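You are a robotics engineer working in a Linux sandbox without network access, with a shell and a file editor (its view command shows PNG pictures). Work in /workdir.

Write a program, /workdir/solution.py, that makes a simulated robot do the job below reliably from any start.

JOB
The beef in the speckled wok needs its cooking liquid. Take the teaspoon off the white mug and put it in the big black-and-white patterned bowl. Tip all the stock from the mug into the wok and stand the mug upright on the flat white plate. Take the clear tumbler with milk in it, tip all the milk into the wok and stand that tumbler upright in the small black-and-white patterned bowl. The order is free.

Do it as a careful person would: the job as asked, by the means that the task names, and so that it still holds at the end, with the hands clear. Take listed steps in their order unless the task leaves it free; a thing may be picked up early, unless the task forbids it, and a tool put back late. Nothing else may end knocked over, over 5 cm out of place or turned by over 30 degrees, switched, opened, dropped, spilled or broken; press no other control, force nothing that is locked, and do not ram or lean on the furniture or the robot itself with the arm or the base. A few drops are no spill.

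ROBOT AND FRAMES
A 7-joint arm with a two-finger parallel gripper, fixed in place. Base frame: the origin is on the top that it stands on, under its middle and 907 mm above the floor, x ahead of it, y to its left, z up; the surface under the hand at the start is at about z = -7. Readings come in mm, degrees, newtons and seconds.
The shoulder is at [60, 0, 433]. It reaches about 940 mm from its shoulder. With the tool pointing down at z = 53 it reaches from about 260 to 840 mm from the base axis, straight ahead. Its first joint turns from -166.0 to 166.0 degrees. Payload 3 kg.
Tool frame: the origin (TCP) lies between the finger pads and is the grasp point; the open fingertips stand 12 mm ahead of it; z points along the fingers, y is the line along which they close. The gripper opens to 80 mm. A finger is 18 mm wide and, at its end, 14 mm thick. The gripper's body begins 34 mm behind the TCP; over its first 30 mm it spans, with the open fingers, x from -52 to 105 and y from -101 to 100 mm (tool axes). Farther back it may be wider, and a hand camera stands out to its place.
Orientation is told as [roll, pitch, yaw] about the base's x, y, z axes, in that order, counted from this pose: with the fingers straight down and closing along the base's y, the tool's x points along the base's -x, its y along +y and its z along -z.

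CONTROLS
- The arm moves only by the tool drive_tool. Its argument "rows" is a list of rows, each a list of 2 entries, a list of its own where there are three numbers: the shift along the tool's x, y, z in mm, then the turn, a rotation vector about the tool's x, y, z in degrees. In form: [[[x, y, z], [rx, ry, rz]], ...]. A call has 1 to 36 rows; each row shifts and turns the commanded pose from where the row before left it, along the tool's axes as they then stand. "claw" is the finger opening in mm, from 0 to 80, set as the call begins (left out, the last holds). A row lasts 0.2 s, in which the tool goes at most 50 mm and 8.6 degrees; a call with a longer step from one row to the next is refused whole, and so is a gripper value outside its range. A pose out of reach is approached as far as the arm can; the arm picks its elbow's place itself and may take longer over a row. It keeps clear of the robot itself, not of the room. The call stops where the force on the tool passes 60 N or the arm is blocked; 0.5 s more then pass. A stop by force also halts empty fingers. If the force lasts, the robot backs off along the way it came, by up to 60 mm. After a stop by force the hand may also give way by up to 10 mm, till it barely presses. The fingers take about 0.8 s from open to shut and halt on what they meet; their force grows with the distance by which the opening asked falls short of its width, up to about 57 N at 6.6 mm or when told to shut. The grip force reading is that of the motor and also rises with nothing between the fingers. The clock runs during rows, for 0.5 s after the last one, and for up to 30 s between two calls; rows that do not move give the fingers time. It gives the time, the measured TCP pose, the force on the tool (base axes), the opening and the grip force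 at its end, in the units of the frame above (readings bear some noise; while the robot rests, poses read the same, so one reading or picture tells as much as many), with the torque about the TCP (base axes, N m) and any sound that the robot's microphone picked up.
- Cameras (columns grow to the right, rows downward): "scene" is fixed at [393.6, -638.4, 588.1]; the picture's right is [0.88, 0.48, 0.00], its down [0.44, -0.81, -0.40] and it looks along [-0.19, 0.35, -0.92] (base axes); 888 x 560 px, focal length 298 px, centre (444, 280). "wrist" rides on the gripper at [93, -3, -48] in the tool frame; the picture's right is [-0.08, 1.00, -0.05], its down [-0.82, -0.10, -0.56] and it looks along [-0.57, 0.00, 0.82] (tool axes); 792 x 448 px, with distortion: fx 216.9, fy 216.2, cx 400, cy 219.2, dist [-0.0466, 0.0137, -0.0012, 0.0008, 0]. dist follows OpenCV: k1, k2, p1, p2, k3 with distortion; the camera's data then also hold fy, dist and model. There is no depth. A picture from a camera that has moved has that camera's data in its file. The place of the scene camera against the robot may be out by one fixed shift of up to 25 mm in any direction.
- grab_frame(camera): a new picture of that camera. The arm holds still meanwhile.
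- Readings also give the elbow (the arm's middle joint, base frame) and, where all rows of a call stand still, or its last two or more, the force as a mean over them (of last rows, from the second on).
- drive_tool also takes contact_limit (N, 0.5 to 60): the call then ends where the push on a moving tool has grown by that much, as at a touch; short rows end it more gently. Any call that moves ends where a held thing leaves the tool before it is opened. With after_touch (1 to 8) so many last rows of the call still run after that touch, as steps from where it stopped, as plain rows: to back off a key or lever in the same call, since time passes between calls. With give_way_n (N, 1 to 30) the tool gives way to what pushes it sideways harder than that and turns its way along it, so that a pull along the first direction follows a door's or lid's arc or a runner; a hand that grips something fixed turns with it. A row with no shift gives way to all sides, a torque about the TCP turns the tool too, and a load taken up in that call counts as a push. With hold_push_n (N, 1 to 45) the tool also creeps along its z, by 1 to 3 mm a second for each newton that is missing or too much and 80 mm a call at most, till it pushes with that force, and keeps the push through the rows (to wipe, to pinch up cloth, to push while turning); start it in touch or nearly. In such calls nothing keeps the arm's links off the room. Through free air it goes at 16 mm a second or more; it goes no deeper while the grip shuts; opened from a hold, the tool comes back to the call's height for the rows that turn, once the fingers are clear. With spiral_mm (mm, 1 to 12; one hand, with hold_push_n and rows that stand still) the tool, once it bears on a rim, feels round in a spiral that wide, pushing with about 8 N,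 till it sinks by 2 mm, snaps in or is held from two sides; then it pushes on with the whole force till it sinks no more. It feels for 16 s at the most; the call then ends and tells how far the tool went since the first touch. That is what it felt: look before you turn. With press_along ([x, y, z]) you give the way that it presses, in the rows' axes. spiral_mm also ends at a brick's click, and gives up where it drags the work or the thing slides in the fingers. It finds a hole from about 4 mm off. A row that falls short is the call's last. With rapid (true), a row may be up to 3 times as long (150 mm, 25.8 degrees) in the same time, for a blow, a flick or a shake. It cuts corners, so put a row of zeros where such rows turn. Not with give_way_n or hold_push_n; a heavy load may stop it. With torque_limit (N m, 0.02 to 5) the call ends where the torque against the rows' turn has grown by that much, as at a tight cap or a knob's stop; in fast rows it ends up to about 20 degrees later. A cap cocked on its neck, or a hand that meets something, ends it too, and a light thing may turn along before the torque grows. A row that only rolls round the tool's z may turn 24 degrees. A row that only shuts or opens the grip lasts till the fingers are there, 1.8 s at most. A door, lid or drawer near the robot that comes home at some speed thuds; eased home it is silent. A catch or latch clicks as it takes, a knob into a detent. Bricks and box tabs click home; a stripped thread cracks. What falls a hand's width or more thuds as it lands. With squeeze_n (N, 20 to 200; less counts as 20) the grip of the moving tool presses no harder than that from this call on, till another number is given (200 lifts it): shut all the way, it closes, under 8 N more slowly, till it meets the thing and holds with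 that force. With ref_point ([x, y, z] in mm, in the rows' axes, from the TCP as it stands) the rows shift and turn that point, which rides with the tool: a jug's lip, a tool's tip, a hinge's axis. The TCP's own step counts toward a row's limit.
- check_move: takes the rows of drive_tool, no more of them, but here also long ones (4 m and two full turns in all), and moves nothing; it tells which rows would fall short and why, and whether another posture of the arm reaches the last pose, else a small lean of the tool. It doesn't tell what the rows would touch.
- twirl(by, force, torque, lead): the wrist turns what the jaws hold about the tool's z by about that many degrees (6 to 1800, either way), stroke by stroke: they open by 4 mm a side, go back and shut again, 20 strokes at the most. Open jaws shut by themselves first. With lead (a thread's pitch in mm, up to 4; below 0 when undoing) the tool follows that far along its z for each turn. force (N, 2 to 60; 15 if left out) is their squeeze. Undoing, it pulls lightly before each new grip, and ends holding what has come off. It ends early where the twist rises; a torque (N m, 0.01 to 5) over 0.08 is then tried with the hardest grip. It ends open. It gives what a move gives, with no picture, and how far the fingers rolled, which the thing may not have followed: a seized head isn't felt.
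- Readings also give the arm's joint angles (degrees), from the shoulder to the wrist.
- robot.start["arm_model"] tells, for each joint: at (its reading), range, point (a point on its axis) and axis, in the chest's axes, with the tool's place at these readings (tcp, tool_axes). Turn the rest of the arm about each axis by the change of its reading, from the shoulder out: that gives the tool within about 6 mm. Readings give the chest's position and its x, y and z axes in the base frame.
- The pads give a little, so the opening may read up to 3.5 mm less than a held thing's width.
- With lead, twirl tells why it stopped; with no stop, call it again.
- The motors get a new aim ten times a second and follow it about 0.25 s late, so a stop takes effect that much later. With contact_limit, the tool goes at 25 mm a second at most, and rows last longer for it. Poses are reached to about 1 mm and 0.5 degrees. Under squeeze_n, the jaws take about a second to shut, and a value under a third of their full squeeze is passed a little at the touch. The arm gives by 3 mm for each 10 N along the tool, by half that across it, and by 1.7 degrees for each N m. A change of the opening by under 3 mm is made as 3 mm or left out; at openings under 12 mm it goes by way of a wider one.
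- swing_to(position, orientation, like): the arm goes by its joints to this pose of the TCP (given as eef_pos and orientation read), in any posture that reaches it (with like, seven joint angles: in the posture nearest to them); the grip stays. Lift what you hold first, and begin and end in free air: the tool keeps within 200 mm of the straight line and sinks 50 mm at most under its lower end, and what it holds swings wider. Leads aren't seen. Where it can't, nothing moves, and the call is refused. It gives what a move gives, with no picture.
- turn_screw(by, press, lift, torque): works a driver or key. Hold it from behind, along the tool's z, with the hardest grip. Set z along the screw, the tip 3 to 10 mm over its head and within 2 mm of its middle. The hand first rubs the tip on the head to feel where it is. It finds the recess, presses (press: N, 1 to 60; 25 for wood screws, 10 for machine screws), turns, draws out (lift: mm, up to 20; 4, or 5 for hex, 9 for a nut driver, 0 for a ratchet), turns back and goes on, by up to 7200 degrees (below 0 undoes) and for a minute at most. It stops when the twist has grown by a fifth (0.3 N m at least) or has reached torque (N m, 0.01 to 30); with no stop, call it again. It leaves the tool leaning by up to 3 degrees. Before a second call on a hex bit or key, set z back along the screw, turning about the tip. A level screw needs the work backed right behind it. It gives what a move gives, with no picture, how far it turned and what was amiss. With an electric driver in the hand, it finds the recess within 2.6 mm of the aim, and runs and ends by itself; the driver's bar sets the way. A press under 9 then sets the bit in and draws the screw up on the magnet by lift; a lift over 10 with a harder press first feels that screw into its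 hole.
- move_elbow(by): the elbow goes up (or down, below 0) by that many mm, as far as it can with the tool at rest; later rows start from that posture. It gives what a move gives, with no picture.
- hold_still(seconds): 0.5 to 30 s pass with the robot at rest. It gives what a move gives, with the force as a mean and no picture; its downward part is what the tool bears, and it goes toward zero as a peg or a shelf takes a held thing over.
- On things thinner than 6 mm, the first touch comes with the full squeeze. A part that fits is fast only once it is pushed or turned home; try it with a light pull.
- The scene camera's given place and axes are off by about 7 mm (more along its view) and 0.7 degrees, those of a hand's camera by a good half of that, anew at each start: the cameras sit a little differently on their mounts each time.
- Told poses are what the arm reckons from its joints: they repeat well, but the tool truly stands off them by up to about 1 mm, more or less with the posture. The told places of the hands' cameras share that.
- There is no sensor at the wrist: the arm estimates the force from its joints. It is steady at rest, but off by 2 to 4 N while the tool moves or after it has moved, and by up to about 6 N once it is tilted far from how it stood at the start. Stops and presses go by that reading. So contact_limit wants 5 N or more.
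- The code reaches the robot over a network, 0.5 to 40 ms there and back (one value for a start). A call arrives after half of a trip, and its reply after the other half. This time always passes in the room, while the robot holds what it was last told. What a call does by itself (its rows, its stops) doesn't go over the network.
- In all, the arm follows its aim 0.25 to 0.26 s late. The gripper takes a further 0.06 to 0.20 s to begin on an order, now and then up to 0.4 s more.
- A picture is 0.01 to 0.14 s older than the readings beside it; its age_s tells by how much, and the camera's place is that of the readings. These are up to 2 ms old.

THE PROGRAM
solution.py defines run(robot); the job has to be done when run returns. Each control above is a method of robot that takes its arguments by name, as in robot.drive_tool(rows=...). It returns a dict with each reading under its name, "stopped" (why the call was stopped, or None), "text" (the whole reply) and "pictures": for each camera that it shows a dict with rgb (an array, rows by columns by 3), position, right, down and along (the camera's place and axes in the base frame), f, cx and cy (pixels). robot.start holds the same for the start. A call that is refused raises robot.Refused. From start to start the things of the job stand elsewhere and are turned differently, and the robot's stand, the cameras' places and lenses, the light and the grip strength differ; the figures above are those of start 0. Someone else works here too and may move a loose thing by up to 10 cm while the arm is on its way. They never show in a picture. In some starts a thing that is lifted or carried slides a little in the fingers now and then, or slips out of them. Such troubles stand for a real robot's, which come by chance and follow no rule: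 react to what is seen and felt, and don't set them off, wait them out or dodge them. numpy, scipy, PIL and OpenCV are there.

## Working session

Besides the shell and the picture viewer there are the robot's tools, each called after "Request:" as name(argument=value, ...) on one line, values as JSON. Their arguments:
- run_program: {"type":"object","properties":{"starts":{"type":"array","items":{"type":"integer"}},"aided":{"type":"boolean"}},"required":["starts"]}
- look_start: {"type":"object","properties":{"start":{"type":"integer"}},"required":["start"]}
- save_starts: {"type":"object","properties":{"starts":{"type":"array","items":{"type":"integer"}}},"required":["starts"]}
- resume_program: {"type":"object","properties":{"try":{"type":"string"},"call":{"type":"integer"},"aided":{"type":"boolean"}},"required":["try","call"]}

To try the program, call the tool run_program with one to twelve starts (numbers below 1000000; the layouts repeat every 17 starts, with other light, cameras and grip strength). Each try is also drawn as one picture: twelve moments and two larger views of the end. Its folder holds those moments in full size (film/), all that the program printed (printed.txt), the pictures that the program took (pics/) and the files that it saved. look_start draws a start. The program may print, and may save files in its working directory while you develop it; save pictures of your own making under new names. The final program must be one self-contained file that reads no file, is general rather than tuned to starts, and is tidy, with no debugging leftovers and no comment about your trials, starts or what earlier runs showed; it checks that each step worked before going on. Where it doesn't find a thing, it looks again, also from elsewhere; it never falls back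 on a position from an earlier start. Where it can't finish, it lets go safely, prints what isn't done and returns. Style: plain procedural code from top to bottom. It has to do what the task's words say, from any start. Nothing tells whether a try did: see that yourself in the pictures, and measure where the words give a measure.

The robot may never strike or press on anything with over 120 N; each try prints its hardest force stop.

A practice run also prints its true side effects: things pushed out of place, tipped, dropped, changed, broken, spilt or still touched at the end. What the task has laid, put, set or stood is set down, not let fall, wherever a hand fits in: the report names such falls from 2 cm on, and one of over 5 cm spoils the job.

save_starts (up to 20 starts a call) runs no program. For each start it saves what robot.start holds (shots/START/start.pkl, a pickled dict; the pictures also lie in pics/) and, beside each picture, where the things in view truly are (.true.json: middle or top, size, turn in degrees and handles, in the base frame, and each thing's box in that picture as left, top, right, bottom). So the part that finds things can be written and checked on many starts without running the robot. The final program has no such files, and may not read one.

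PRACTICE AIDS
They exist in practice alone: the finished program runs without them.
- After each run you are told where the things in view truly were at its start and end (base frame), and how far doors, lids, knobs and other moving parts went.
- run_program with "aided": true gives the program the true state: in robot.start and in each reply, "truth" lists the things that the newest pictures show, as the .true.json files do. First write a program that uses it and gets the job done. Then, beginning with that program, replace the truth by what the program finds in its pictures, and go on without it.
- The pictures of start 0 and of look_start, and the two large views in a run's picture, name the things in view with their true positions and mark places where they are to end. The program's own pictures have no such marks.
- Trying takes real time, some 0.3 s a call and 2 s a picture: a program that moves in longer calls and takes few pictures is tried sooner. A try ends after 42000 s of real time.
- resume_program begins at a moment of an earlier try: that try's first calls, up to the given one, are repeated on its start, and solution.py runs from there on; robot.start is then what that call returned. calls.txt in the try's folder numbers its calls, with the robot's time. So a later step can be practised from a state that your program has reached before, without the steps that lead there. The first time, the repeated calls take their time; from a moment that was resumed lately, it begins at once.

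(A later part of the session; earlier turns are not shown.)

View /workdir/dev/sc0.png

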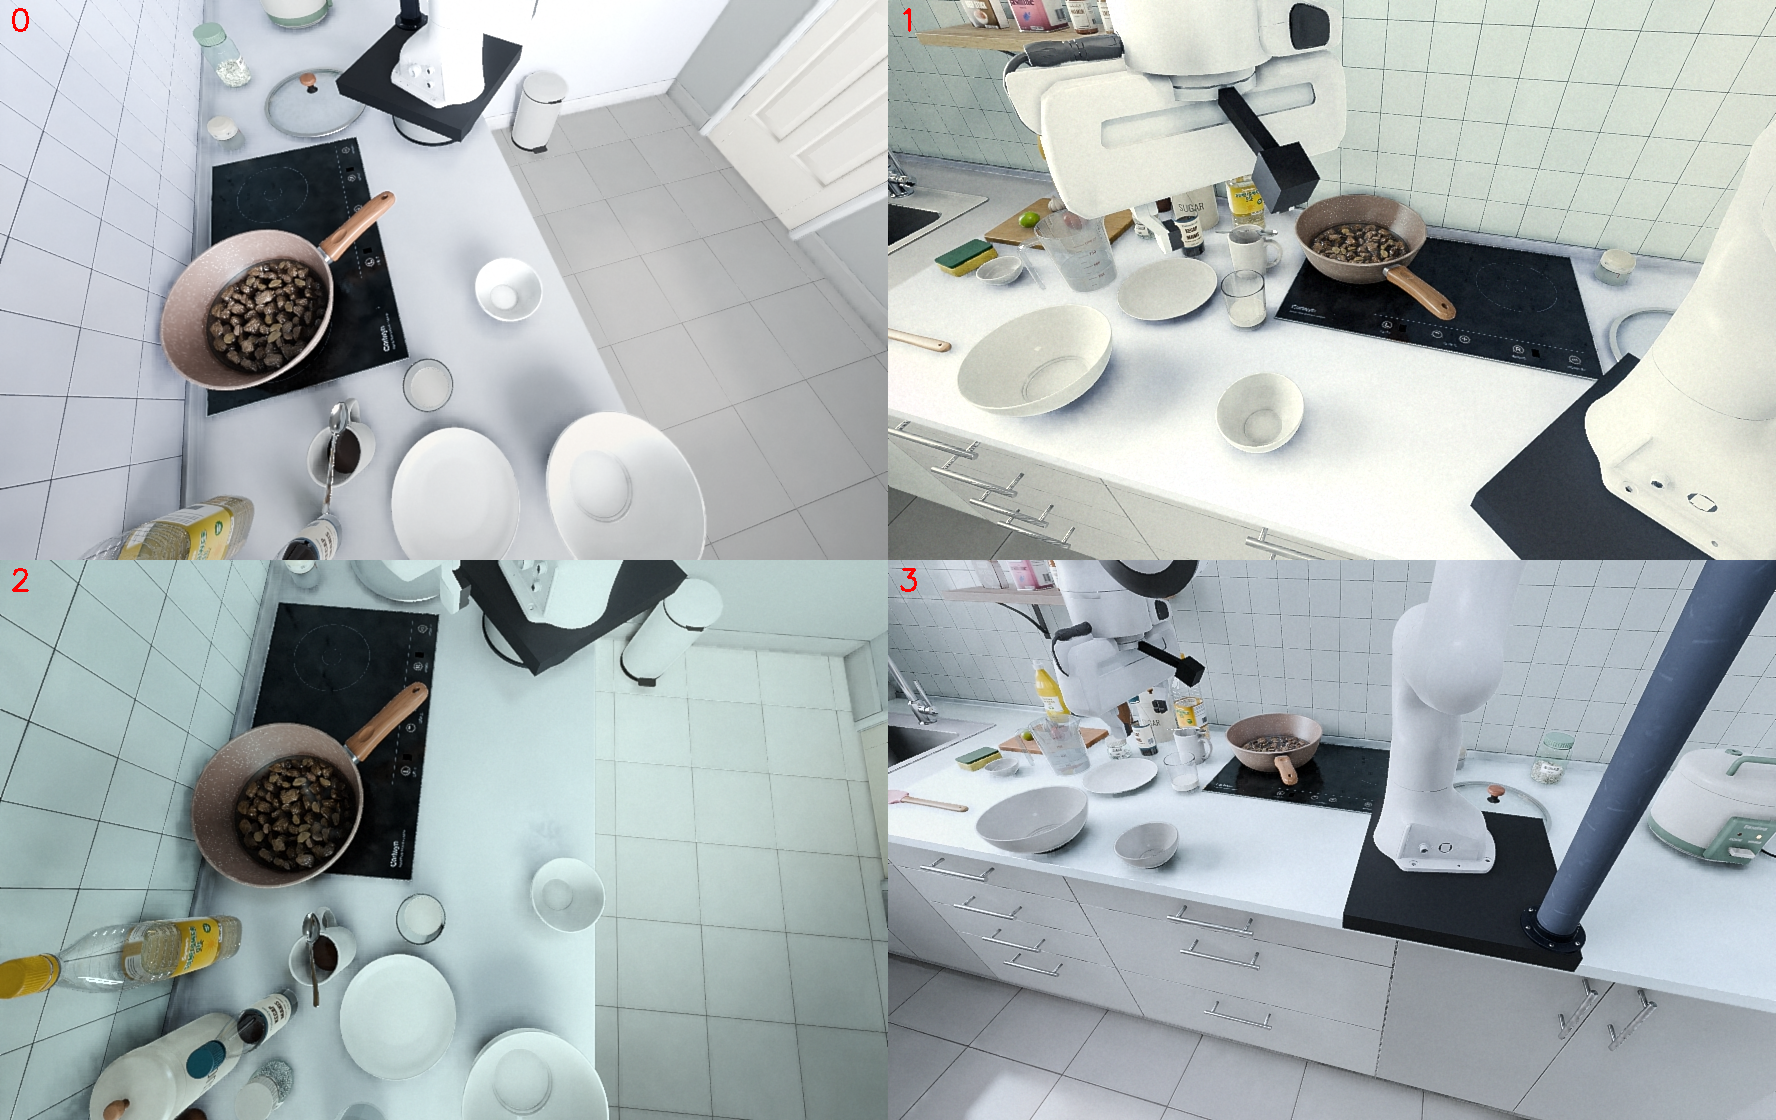

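View /workdir/dev/sc1.png

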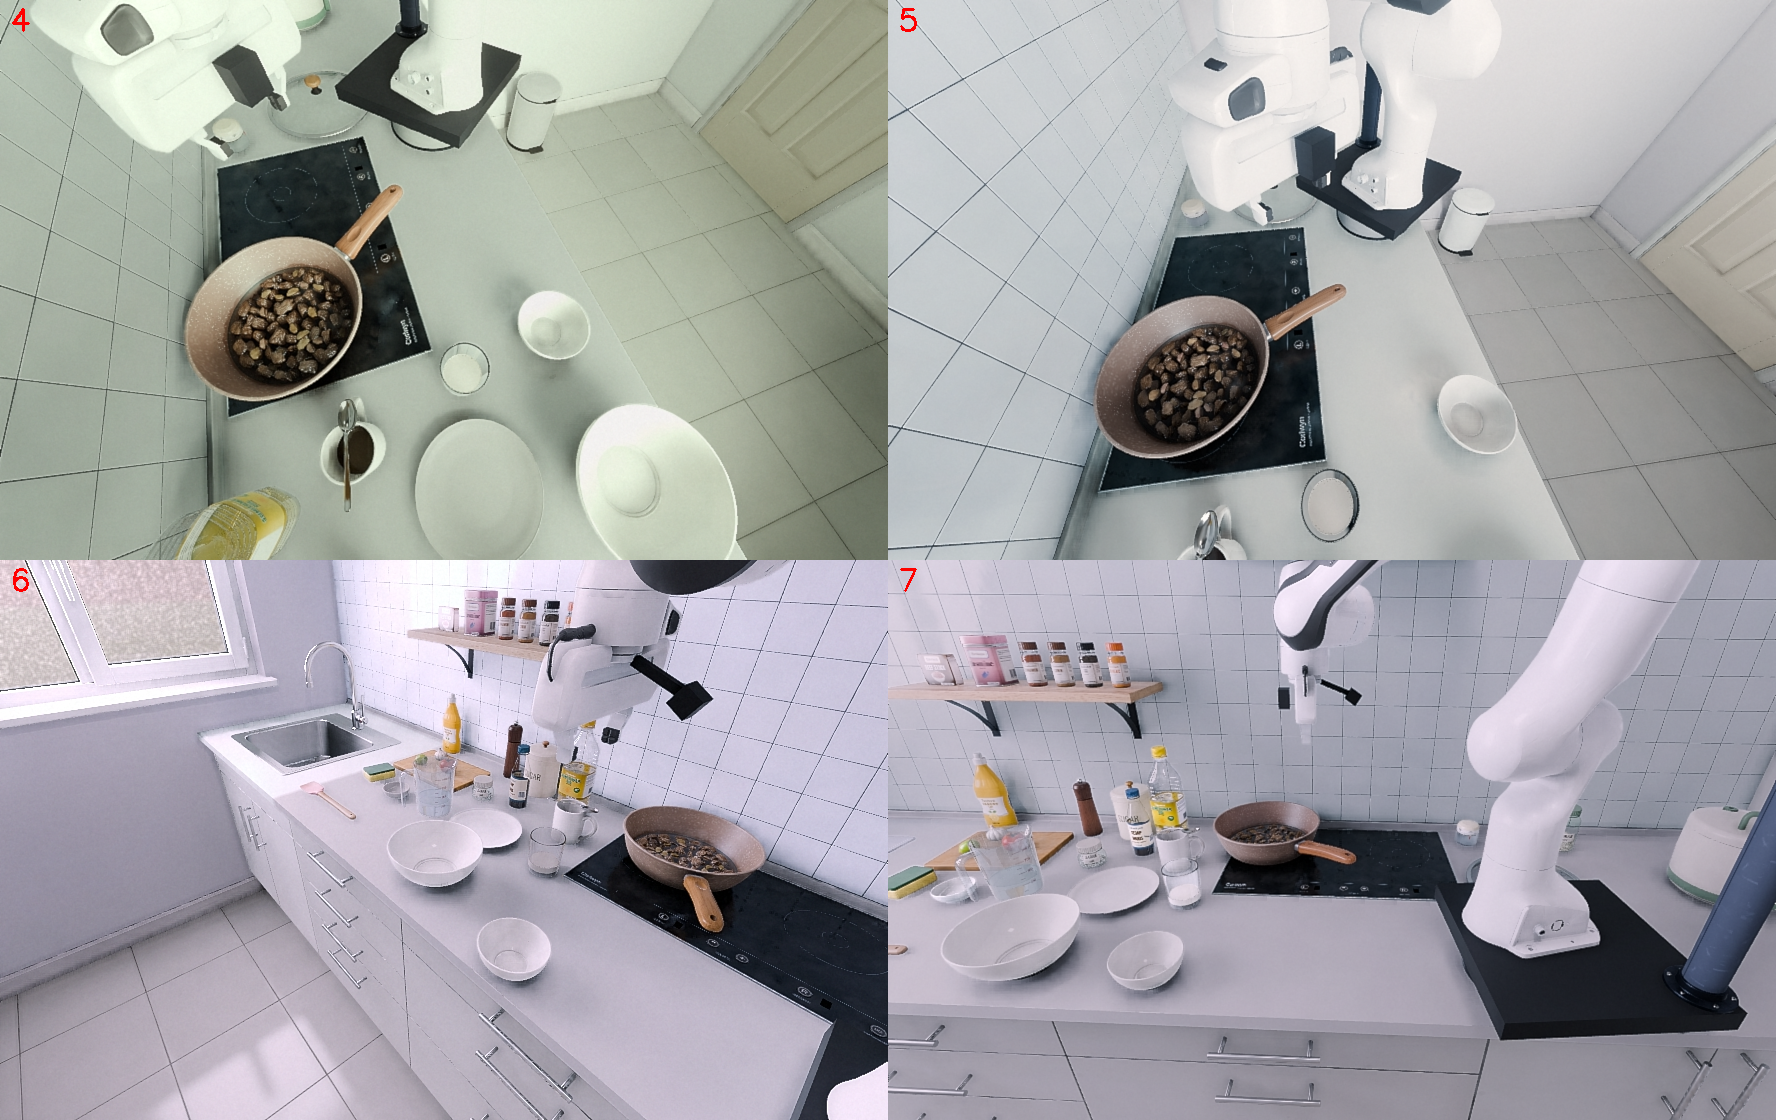

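View /workdir/dev/sc2.png

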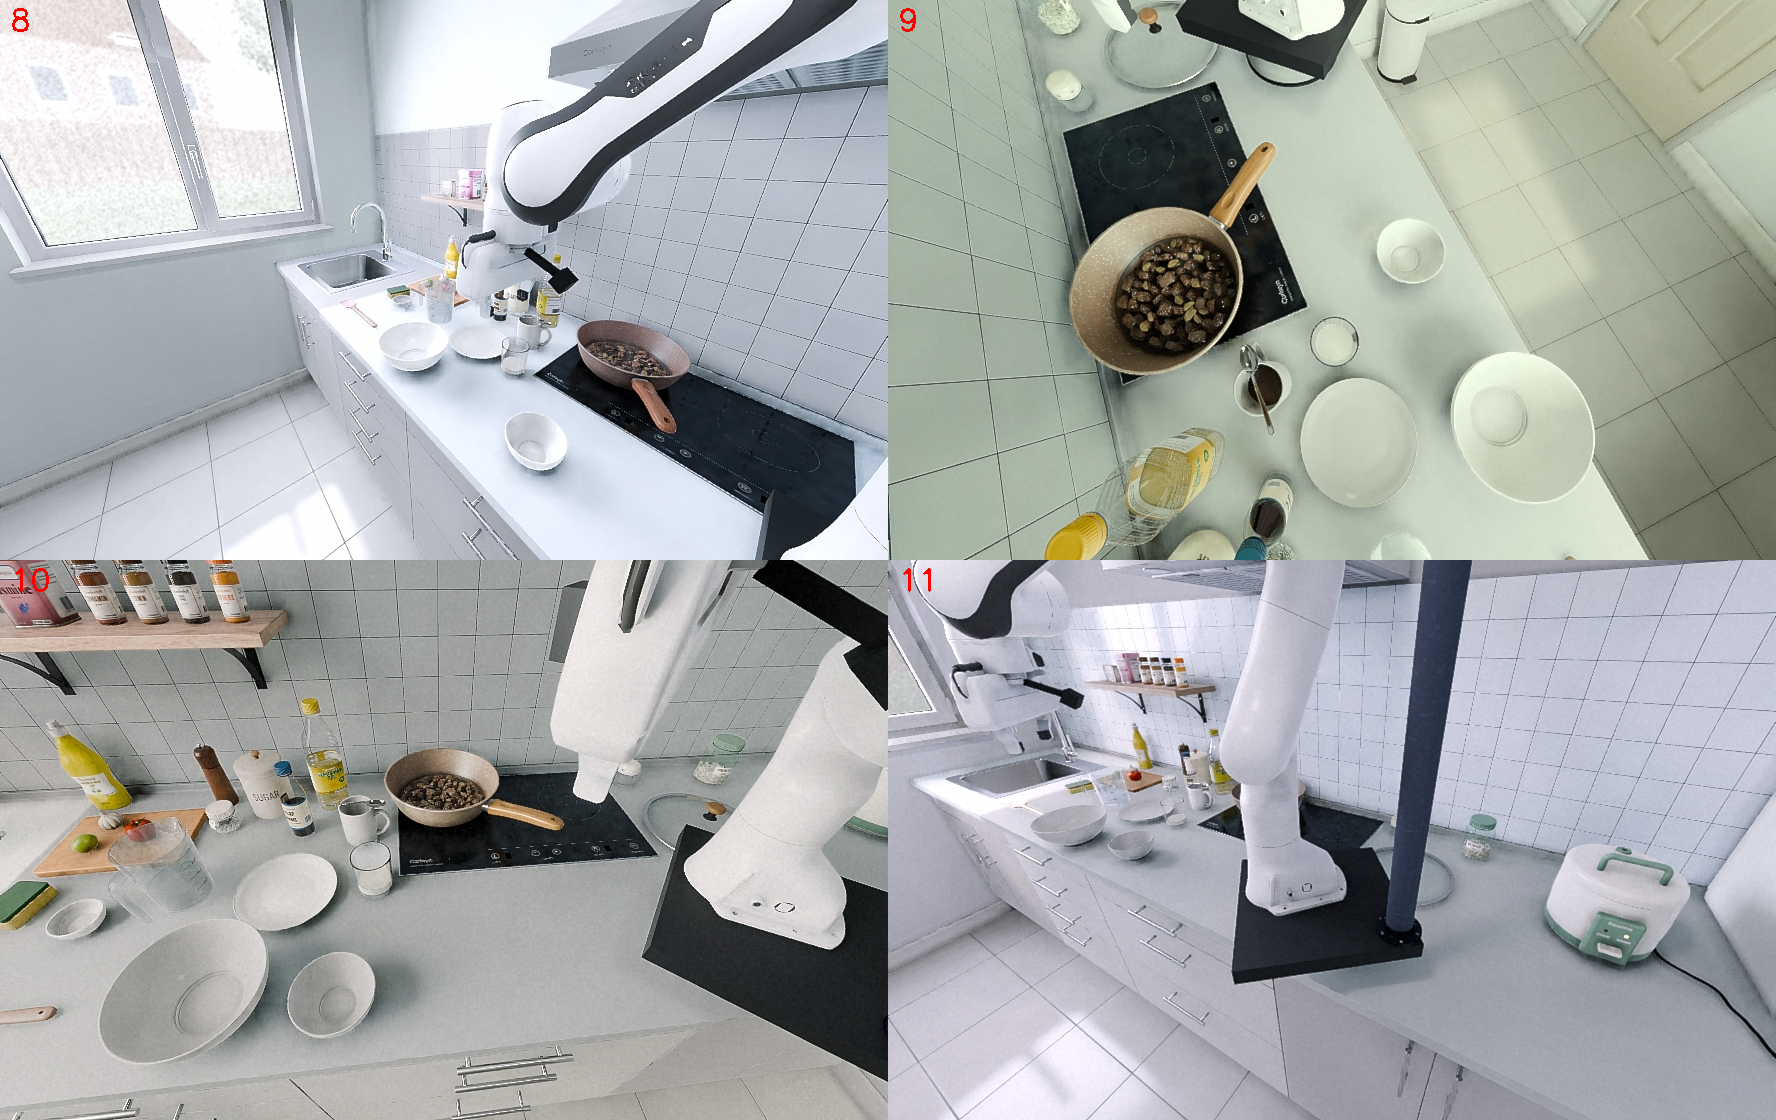

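View /workdir/dev/sc3.png

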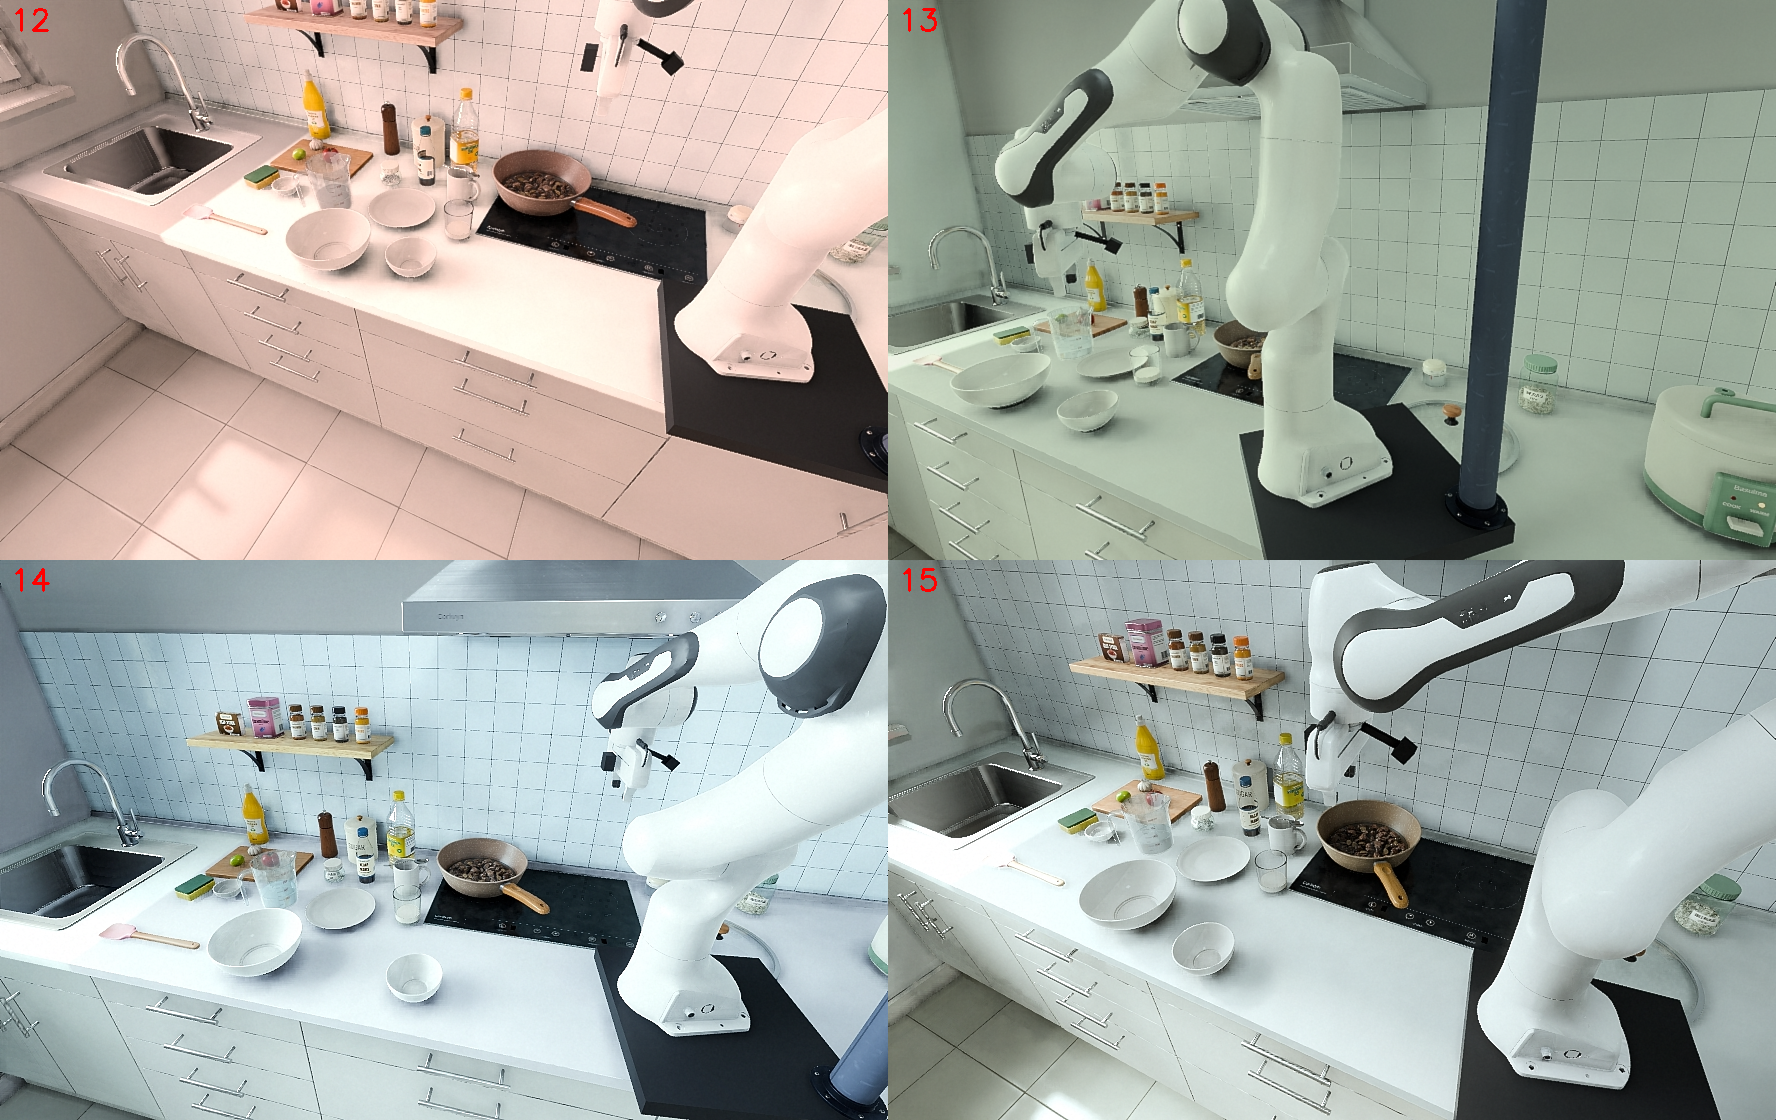

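```bash
cd /workdir && cat > dev/lib.py <<'E'
import json,pickle,cv2,numpy as np
def load(s):
    d=pickle.load(open(f'/workdir/shots/{s}/start.pkl','rb'))
    T={}
    for c in ['wrist','scene']:
        for t in json.load(open(f'/workdir/shots/{s}/pics/000_{c}.true.json'))['things']: T[t['name']]=t
    return d,T
def ray(p,uv):
    uv=np.array(uv,float).reshape(-1,1,2)
    K=np.array([[p['f'],0,p['cx']],[0,p.get('fy',p['f']),p['cy']],[0,0,1]])
    n=cv2.undistortPointsIter(uv,K,np.array(p.get('dist',np.zeros(5)),float),None,None,(3,50,1e-9)).reshape(-1,2)
    return np.squeeze(n[:,:1]*p['right']+n[:,1:]*p['down']+np.array(p['along']))
def onplane(p,uv,n,c):
    r=ray(p,uv);o=np.array(p['position']);return o+r*(c-o@n)/(r@n)
def onz(p,uv,z): return onplane(p,uv,np.array([0,0,1.]),z)
E
cat > dev/room.py <<'E'
from lib import *
np.set_printoptions(precision=0,suppress=True)
def frame(T):
    a=np.array(T['minus key']['centre'])
    ks=[np.array(T[k]['centre']) for k in ['hob power key','right zone key','plus key','minus key','left zone key'] if k in T]
    u=ks[-1]-ks[0];u/=np.linalg.norm(u);v=np.cross([0,0,1],u)
    R=np.array([u,v,[0,0,1]]);o=a-R.T@[290,-255,5]
    return R,o
d,T=load(14);R,o=frame(T);p=d['pictures']['scene'];K=lambda x:R@(x-o)
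b=np.array(T['cooker hood light button']['centre']);print('button',K(b),'shoulder',K(np.array([60,0,433])))
for n,uv in dict(hoodBL=(403,74),hoodTL=(402,42),hoodBR=(680,75)).items(): print(n,K(onplane(p,uv,R[1],R[1]@b)))
for n,uv in dict(hobFL=(424,360),hobBR=(628,321),wall=(560,306),wall2=(300,277),oil=(402,302),soy=(366,320),sugar=(362,296),pepper=(328,294),salt=(335,318),jug=(278,343),front=(300,455)).items(): print(n,K(onz(p,uv,-7)))
d,T=load(2);R,o=frame(T);p=d['pictures']['scene']
for n,uv in dict(hobFL=(412,319),hobFR=(438,55),hobBR=(279,43),wall=(180,330),wall2=(245,80),oil=(215,378),soy=(280,445),front=(596,200)).items(): print(n,K(onz(p,uv,-4)))
d,T=load(14);R,o=frame(T);p=d['pictures']['scene']
for v in (-520,-560,-640):
  print(v,[K(onplane(p,uv,R[1],R[1]@o+v)) for uv in [(383,197),(393,178),(188,185),(368,220),(400,231)]])
for s in range(20):
    d,T=load(s)
    if sum('key' in k for k in T)<2 or 'minus key' not in T: continue
    R,o=frame(T);print(s,round(np.degrees(np.arctan2(R[0,1],R[0,0]))),'sh',K(np.array([60,0,433])),*[(n[:4]+str(K(np.array(T[n]['centre']))[:2])) for n in ['teaspoon','tumbler','side plate','serving bowl','cereal bowl']], K(np.array(T['speckled wok']['centre'])-90.5*np.array([np.cos(np.radians(T['speckled wok']['yaw'])),np.sin(np.radians(T['speckled wok']['yaw'])),0])))
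E
cd dev && python3 room.py
```

```text
button [ 175. -127.  761.] shoulder [ 64.  12. 440.]
hoodBL [ 593. -127.  758.]
hoodTL [ 593. -127.  809.]
hoodBR [ 132. -127.  758.]
hobFL [ 609. -262.    0.]
hobBR [ -13. -621.    0.]
wall [ 211. -671.    0.]
wall2 [1252. -667.    0.]
oil [ 778. -569.    0.]
soy [ 860. -426.    0.]
sugar [ 940. -577.    0.]
pepper [1072. -562.    0.]
salt [ 969. -413.    0.]
jug [1078. -240.    0.]
front [789. 124.   0.]
hobFL [ 613. -220.    3.]
hobFR [   9. -222.    3.]
hobBR [   8. -591.    3.]
wall [ 672. -669.    3.]
wall2 [ 111. -651.    3.]
oil [ 755. -582.    3.]
soy [ 862. -438.    3.]
front [333. 140.   3.]
-520 [array([ 805., -520.,  407.]), array([ 768., -520.,  468.]), array([1527., -520.,  403.]), array([ 862., -520.,  327.]), array([ 754., -520.,  298.])]
-560 [array([ 820., -560.,  394.]), array([ 782., -560.,  458.]), array([1567., -560.,  390.]), array([ 880., -560.,  312.]), array([ 768., -560.,  282.])]
-640 [array([ 852., -640.,  370.]), array([ 812., -640.,  438.]), array([1647., -640.,  365.]), array([ 916., -640.,  282.]), array([ 797., -640.,  250.])]
2 -38 sh [ 56.  27. 440.] teas[ 737. -344.] tumb[ 664. -189.] side[ 834. -216.] serv[918.   4.] cere[604.  56.] [ 496. -449.   58.]
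5 -41 sh [ 19.  38. 439.] teas[ 723. -385.] tumb[ 666. -223.] side[ 848. -239.] serv[917.  29.] cere[573.  39.] [ 439. -448.   58.]
7 -6 sh [  2.  -4. 442.] teas[ 732. -346.] tumb[ 658. -191.] side[ 830. -207.] serv[890.  21.] cere[637.  53.] [ 505. -444.   58.]
12 -6 sh [ 38.  15. 440.] teas[ 710. -362.] tumb[ 646. -196.] side[ 840. -230.] serv[910.  24.] cere[700. -16.] [ 488. -453.   58.]
14 -7 sh [ 64.  12. 440.] teas[ 699. -371.] tumb[ 652. -231.] side[ 851. -215.] serv[954.  15.] cere[557.  20.] [ 477. -466.   58.]
17 -45 sh [ 27.  42. 440.] teas[ 721. -347.] tumb[ 667. -196.] side[ 836. -201.] serv[883.  28.] cere[540.  -6.] [ 449. -458.   58.]
19 -38 sh [ 56.  27. 440.] teas[ 737. -344.] tumb[ 664. -189.] side[ 834. -216.] serv[918.   4.] cere[604.  56.] [ 495. -450.   58.]
```

```bash
cd /workdir && cat > dev/base.py <<'E'
import numpy as np, cv2, pickle
from scipy.spatial.transform import Rotation as Rot
np.set_printoptions(precision=1,suppress=True,linewidth=200)
DOWN=np.diag([-1.,1,-1]);UP=np.array([0,0,1.])
def turn(axis,deg): return cv2.Rodrigues(np.asarray(axis,float)*np.radians(deg))[0]
def rotvec(R): return Rot.from_matrix(R).as_rotvec(degrees=True)
def heading(a): return np.array([np.cos(np.radians(a)),np.sin(np.radians(a)),0])
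def bearing(v): return np.degrees(np.arctan2(v[1],v[0]))
def pose_of(r): return np.array(r['eef_pos'],float),Rot.from_euler('xyz',r['orientation'],degrees=True).as_matrix()@DOWN
def rpy(R): return Rot.from_matrix(R@DOWN).as_euler('xyz',degrees=True).tolist()
def aim(az,lean):
    "camera on the side az, fingers leaning towards az"
    return turn(UP,az)@turn([0,1,0],-lean)@np.diag([1.,-1,-1])
def model(start):
    m=start['arm_model'];c=np.array(start['chest position']);A=np.array(start['chest axes']).T
    return dict(at=np.array(m['at']),lo=np.array(m['range'])[:,0],hi=np.array(m['range'])[:,1],pt=np.array(m['point'])@A.T+c,ax=np.array(m['axis'])@A.T,tcp=A@np.array(m['tcp'])+c,R=A@np.array(m['tool_axes']).T)
def fk(M,q):
    R=np.eye(3);t=np.zeros(3);P=[];A=[]
    for p,a,d in zip(M['pt'],M['ax'],q-M['at']):
        P.append(R@p+t);A.append(R@a);r=turn(a,d);t=t+R@(p-r@p);R=R@r
    return R@M['tcp']+t,R@M['R'],np.array(P),np.array(A)
def ik(M,p,R,q,n=60,margin=3):
    q=np.array(q,float)
    for i in range(n):
        a,B,P,A=fk(M,q)
        e=np.r_[(p-a)/300,cv2.Rodrigues(R@B.T)[0].ravel()]
        if np.abs(e).max()<1e-3: return q,True
        J=np.vstack([np.cross(A,a-P).T/300,A.T])
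        dq=J.T@np.linalg.solve(J@J.T+1e-3*np.eye(6),e)
        free=~(((q<=M['lo']+margin+1e-6)&(dq<0))|((q>=M['hi']-margin-1e-6)&(dq>0)))
        if not free.all():
            J=J*free;dq=J.T@np.linalg.solve(J@J.T+1e-3*np.eye(6),e)
        dq*=min(1,.3/np.abs(dq).max())
        q=np.clip(q+np.degrees(dq),M['lo']+margin,M['hi']-margin)
    return q,False
S={}
def begin(robot):
    S['robot']=robot;S['r']=robot.start
    S['cmd']=pose_of(robot.start)
def rows_to(p0,R0,way,mm,deg):
    rows=[]
    for p,R in way:
        w=rotvec(R0.T@R);n=max(1,int(np.ceil(max(np.linalg.norm(p-p0)/mm,np.linalg.norm(w)/deg))))
        for i in range(n):
            rows.append([(R0.T@(p-p0)/n).tolist(),(w/n).tolist()]);R0=R0@turn(w/n,1)
        p0=p
    return rows
def go(way,mm=40,deg=8,**k):
    rows=rows_to(*pose_of(S['r']),way,mm,deg)
    for i in range(0,len(rows),36):
        r=S['r']=S['robot'].drive_tool(rows=rows[i:i+36],**k)
        if r['stopped']: break
    p,R=pose_of(r)
    print('go t=%.1f'%r['time'],p,'err',p-way[-1][0],rotvec(R@way[-1][1].T),'q',np.array(r['joint angles']),'F',r['wrist_force'],r['wrist_torque'],'op',r['opening'],r['gripper_force'],r['stopped'],r.get('sound',''))
    return r
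def grip(c,n=1,**k):
    r=S['r']=S['robot'].drive_tool(rows=[[[0,0,0],[0,0,0]]]*n,claw=c,**k)
    print('grip',r['eef_pos'],'F',r['wrist_force'],r['wrist_torque'],'op',r['opening'],r['gripper_force'],r['stopped']);return r
def still(t=0.5):
    r=S['r']=S['robot'].hold_still(seconds=t);print('still',r['eef_pos'],'F',r['wrist_force'],r['wrist_torque'],'op',r['opening']);return r
def snap(name,cam='wrist'):
    r=S['robot'].grab_frame(camera=cam);pickle.dump((r,{k:v for k,v in S['r'].items() if k!='pictures'}),open(name+'.pkl','wb'));return r
def truth(r): return {t['name']:t for t in r.get('truth',[])}
E
cat > dev/e1.py <<'E'
def run(robot):
    begin(robot);M=model(robot.start);T=truth(robot.start);print(T.keys())
    sh=np.array([60,0,433.])
    p,R=pose_of(robot.start)
    r=go([(p-UP*80,R)]);print(r.keys(),r['text'],r['pictures'].keys())
    mug=np.array(T['teaspoon']['centre']);az=bearing(mug-sh)
    p1=heading(az+15)*480+[60,0,300];R1=aim(az+15,35)
    q,ok=ik(M,p1,R1,[az+15,0,0,140,0,20,-180]);print(q,ok)
    r=S['r']=robot.swing_to(position=p1.tolist(),orientation=rpy(R1),like=q.tolist());print(r['text'],fk(M,np.array(r['joint angles']))[0])
    r=snap('a0');print(r['text'],r.keys());snap('s0','scene')
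    print(robot.check_move(rows=[[[0,0,300],[0,0,0]],[[500,0,300],[0,0,0]]]))
    go([(mug+UP*200-heading(az)*130,aim(az,45))]);snap('a1')
    go([(mug+UP*70-heading(az)*50,aim(az,45))]);snap('a2');snap('s2','scene')
    t=np.array(T['tumbler']['centre']);az=bearing(t-sh)
    go([(t+UP*120-heading(az)*50,aim(az,45))]);snap('a3')
    go([(t+UP*90-heading(az)*130,aim(az,80))]);snap('a4');snap('s4','scene')
    t=np.array(T['side plate']['centre']);az=bearing(t-sh)
    go([(t+UP*170-heading(az)*70,aim(az,45))]);snap('a5')
    t=np.array(T['serving bowl']['centre']);az=bearing(t-sh)
    go([(t+UP*150-heading(az)*70,aim(az,45))]);snap('a6');snap('s6','scene')
    t=np.array(T['cereal bowl']['centre']);az=bearing(t-sh)
    r=go([(t+UP*120-heading(az)*50,aim(az,35))]);snap('a7');print(fk(M,np.array(r['joint angles']))[0])
    still()
E
cat dev/base.py dev/e1.py > solution.py
```

```text
(no output)
```

Request:
run_program(starts=[10], aided=true)

```text
start 10: the program ran to its end; ended at 17 s after 23 calls; force stops 0; side effects: hood fan2 was changed; hood fan2 was pressed out of turn; hood fan2 is still touched; picture: runs/002_start10/film.png
truly, at the start (base frame, mm): teaspoon middle [767.0, 213.0, 94.0], turned -148.0 degrees; serving bowl middle [676.0, 638.0, 35.0], turned -149.0 degrees; mug middle [752.0, 203.0, 40.0], turned -148.0 degrees; speckled wok middle [590.0, 5.0, 51.0], turned 176.0 degrees; side plate middle [764.0, 428.0, 3.0], turned -135.0 degrees; tumbler middle [634.0, 308.0, 39.0], turned -148.0 degrees; cereal bowl middle [510.0, 525.0, 22.0], turned -72.0 degrees
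truly, at the end (base frame, mm): teaspoon middle [767.0, 213.0, 94.0], turned -148.0 degrees; serving bowl middle [676.0, 638.0, 35.0], turned -149.0 degrees; mug middle [752.0, 203.0, 40.0], turned -148.0 degrees; speckled wok middle [590.0, 5.0, 51.0], turned 176.0 degrees; side plate middle [764.0, 428.0, 3.0], turned -135.0 degrees; tumbler middle [634.0, 308.0, 39.0], turned -148.0 degrees; cereal bowl middle [510.0, 525.0, 22.0], turned -72.0 degrees
truly, parts that move: left zone key slides from 0 (shut) to 2 (open) mm: -0 at the start, -0 to -0 on the way, -0 at the end
3.0], 'size': [200.0, 197.0, 20.0], 'yaw': -135.0, 'tilt': 0, 'foot_top_z': [-7.0, 13.0]}, {'name': 'tumbler', 'centre': [634.0, 308.0, 39.0], 'size': [80.0, 78.0, 92.0], 'yaw': -148.0, 'tilt': 0, 'foot_top_z': [-7.0, 85.0]}, {'name': 'cereal bowl', 'centre': [510.0, 525.0, 22.0], 'size': [128.0, 126.0, 58.0], 'yaw': -72.0, 'tilt': 0, 'foot_top_z': [-7.0, 50.0]}], 'pictures': {}}
go t=7.0 [426.8 322.  363.7] err [-215.7  146.5   69.7] [ 42.5  36.9 -74.5] q [  4.  -14.7  39.6 149.5  10.9  22.6 -72.9] F [-0.7, -2.2, -1.4] [0.35, -0.17, 0.04] op 80.0 0.1 stopped in row 4: the arm was blocked (forearm on something outside); the commanded pose is now the measured one 
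go t=8.7 [431.  321.9 357.6] err [-288.1  123.3  193.6] [ 40.5  34.6 -71.1] q [  2.1 -13.5  41.2 149.6   5.7  20.7 -72.7] F [-0.2, -1.9, -0.9] [0.3, -0.09, -0.15] op 80.0 0.0 stopped in row 2: the arm was blocked (forearm on something outside); the commanded pose is now the measured one 
go t=10.4 [430.7 327.4 352.5] err [-159.2   43.   193.5] [ 36.2  36.6 -77.2] q [ -0.2 -12.6  43.8 150.   -0.6  18.  -71.5] F [0.5, -2.5, -1.9] [0.42, -0.24, -0.02] op 80.0 0.1 stopped in row 3: the arm was blocked (forearm on something outside); the commanded pose is now the measured one 
go t=12.1 [419.7 334.7 354.4] err [-99.7  88.2 225.4] [ 43.6  71.2 -60.5] q [  3.6 -13.2  41.4 150.4  -2.2  18.7 -68.7] F [-0.2, -1.6, -2.4] [0.18, -0.3, -0.07] op 80.0 0.0 stopped in row 1: the arm was blocked (forearm on something outside); the commanded pose is now the measured one 
go t=13.8 [422.5 344.6 353.7] err [-281.7  -47.   180.7] [ 34.2  35.4 -76.5] q [  0.4 -12.   44.7 149.2  -8.9  17.7 -66.1] F [0.4, -2.4, -2.0] [0.3, -0.22, 0.07] op 80.0 0.1 stopped in row 2: the arm was blocked (forearm on something outside); the commanded pose is now the measured one 
go t=15.5 [420.3 361.  353.2] err [-207.1 -226.6  168.2] [ 29.5  38.2 -87.2] q [ -3.1 -10.6  49.1 147.5 -16.6  17.4 -61.7] F [1.4, -2.1, -2.5] [0.17, -0.26, -0.1] op 80.0 0.0 stopped in row 2: the arm was blocked (forearm on something outside); the commanded pose is now the measured one 
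go t=16.4 [421.9 365.1 349.7] err [ -55.6 -121.9  207.7] [ 28.1  26.9 -91. ] q [ -5.4  -9.4  51.1 147.1 -21.8  16.2 -60.6] F [0.0, -2.9, -1.7] [0.53, -0.25, 0.12] op 80.0 0.1 stopped in row 2: the arm was blocked (forearm on something outside); the commanded pose is now the measured one 
[421.7 365.1 349.4]
still [421.4, 365.5, 349.8] F [0.1, -2.9, -1.7] [0.57, -0.25, 0.04] op 80.0
```

```bash
cd /workdir && cut -c1-420 runs/002_start10/printed.txt | head -50; cat runs/002_start10/calls.txt | cut -c1-200 | head -12; ls runs/002_start10 runs/002_start10/pics
```

```text
dict_keys(['teaspoon', 'serving bowl', 'mug', 'speckled wok', 'side plate', 'tumbler', 'cereal bowl'])
go t=0.9 [270.7 383.1 384.2] err [-0.1 -0.1  0. ] [0. 0. 0.] q [  4.1 -27.1  54.9 141.9  26.4  57.3  40.9] F [0.2, -1.7, 0.0] [0.22, -0.1, 0.0] op 80.0 0.0 None 
dict_keys(['stopped', 'text', 'time', 'eef_pos', 'orientation', 'wrist_force', 'wrist_torque', 'opening', 'gripper_force', 'joint angles', 'elbow', "joints allow a turn about the tool's z of", 'chest position', 'chest axes', 'truth', 'pictures']) time: 0.9
eef_pos: [270.7, 383.1, 384.2]
orientation: [0.1, 0.0, 0.0]
wrist_force: [0.2, -1.7, 0.0]
wrist_torque: [0.22, -0.1, 0.0]
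opening: 80.0
gripper_force: 0.0
joint angles: [4.1, -27.1, 54.9, 141.9, 26.4, 57.3, 40.9]
elbow: [-46.0, 60.1, 735.8]
joints allow a turn about the tool's z of: [40.0, -270.0]
chest position: [-0.0, -0.1, 432.8]
chest axes: [[1.0, 0.0, 0.0], [0.0, 1.0, 0.0], [0.0, 0.0, 1.0]] dict_keys([])
[  31.7   -0.8   -0.   160.4   -0.   -14.6 -180. ] True
time: 5.0
eef_pos: [397.9, 339.0, 368.3]
orientation: [-15.6, -11.2, 96.6]
wrist_force: [0.0, -2.2, -1.2]
wrist_torque: [0.24, -0.17, -0.24]
opening: 80.0
gripper_force: 0.1
joint angles: [11.9, -16.4, 35.3, 150.2, 17.6, 25.1, -62.1]
elbow: [25.9, 42.0, 755.1]
the forearm leant on something, up to 70 N
chest position: [-0.0, -0.1, 432.8]
chest axes: [[1.0, 0.0, 0.0], [0.0, 1.0, 0.0], [0.0, 0.0, 1.0]]
hardest press of base, trunk or arm so far: 70 N
stops so far: 1
stopped: the arm was blocked (forearm on something outside); the commanded pose is now the measured one [397.7 339.  368.2]
taken dict_keys(['stopped', 'text', 'taken', 'truth', 'pictures'])
{'stopped': None, 'text': 'would fall short: row 2 (row 2: joint 2 at its end (1 is at the shoulder); short by 81.0 mm and 0.0 degrees; no clear posture reaches the last pose from here)', 'would fall short': 'row 2 (row 2: joint 2 at its end (1 is at the shoulder); short by 81.0 mm and 0.0 degrees; no clear posture reaches the last pose from here)', 'truth': [{'name': 'teaspoon', 'centre': [767.0, 213.0, 94.0], 'size
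go t=7.0 [426.8 322.  363.7] err [-215.7  146.5   69.7] [ 42.5  36.9 -74.5] q [  4.  -14.7  39.6 149.5  10.9  22.6 -72.9] F [-0.7, -2.2, -1.4] [0.35, -0.17, 0.04] op 80.0 0.1 stopped in row 4: the arm was blocked (forearm on something outside); the commanded pose is now the measured one 
go t=8.7 [431.  321.9 357.6] err [-288.1  123.3  193.6] [ 40.5  34.6 -71.1] q [  2.1 -13.5  41.2 149.6   5.7  20.7 -72.7] F [-0.2, -1.9, -0.9] [0.3, -0.09, -0.15] op 80.0 0.0 stopped in row 2: the arm was blocked (forearm on something outside); the commanded pose is now the measured one 
go t=10.4 [430.7 327.4 352.5] err [-159.2   43.   193.5] [ 36.2  36.6 -77.2] q [ -0.2 -12.6  43.8 150.   -0.6  18.  -71.5] F [0.5, -2.5, -1.9] [0.42, -0.24, -0.02] op 80.0 0.1 stopped in row 3: the arm was blocked (forearm on something outside); the commanded pose is now the measured one 
go t=12.1 [419.7 334.7 354.4] err [-99.7  88.2 225.4] [ 43.6  71.2 -60.5] q [  3.6 -13.2  41.4 150.4  -2.2  18.7 -68.7] F [-0.2, -1.6, -2.4] [0.18, -0.3, -0.07] op 80.0 0.0 stopped in row 1: the arm was blocked (forearm on something outside); the commanded pose is now the measured one 
go t=13.8 [422.5 344.6 353.7] err [-281.7  -47.   180.7] [ 34.2  35.4 -76.5] q [  0.4 -12.   44.7 149.2  -8.9  17.7 -66.1] F [0.4, -2.4, -2.0] [0.3, -0.22, 0.07] op 80.0 0.1 stopped in row 2: the arm was blocked (forearm on something outside); the commanded pose is now the measured one 
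go t=15.5 [420.3 361.  353.2] err [-207.1 -226.6  168.2] [ 29.5  38.2 -87.2] q [ -3.1 -10.6  49.1 147.5 -16.6  17.4 -61.7] F [1.4, -2.1, -2.5] [0.17, -0.26, -0.1] op 80.0 0.0 stopped in row 2: the arm was blocked (forearm on something outside); the commanded pose is now the measured one 
go t=16.4 [421.9 365.1 349.7] err [ -55.6 -121.9  207.7] [ 28.1  26.9 -91. ] q [ -5.4  -9.4  51.1 147.1 -21.8  16.2 -60.6] F [0.0, -2.9, -1.7] [0.53, -0.25, 0.12] op 80.0 0.1 stopped in row 2: the arm was blocked (forearm on something outside); the commanded pose is now the measured one 
[421.7 365.1 349.4]
still [421.4, 365.5, 349.8] F [0.1, -2.9, -1.7] [0.57, -0.25, 0.04] op 80.0
1 0.9 s drive_tool
2 5.0 s swing_to
3 5.0 s grab_frame
4 5.0 s grab_frame
5 5.1 s check_move
6 7.0 s drive_tool
7 7.0 s grab_frame
8 8.7 s drive_tool
9 8.7 s grab_frame
10 8.7 s grab_frame
11 10.4 s drive_tool
12 10.4 s grab_frame
runs/002_start10:
a0.pkl
a1.pkl
a2.pkl
a3.pkl
a4.pkl
a5.pkl
a6.pkl
a7.pkl
calls.txt
film
film.png
pics
printed.txt
s0.pkl
s2.pkl
s4.pkl
s6.pkl
solution.py

runs/002_start10/pics:
000_scene.json
000_scene.png
000_wrist.json
000_wrist.png
004_wrist.json
004_wrist.png
005_scene.json
005_scene.png
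008_wrist.json
008_wrist.png
010_wrist.json
010_wrist.png
011_scene.json
011_scene.png
013_wrist.json
013_wrist.png
015_wrist.json
015_wrist.png
016_scene.json
016_scene.png
018_wrist.json
018_wrist.png
020_wrist.json
020_wrist.png
021_scene.json
021_scene.png
023_wrist.json
023_wrist.png
```

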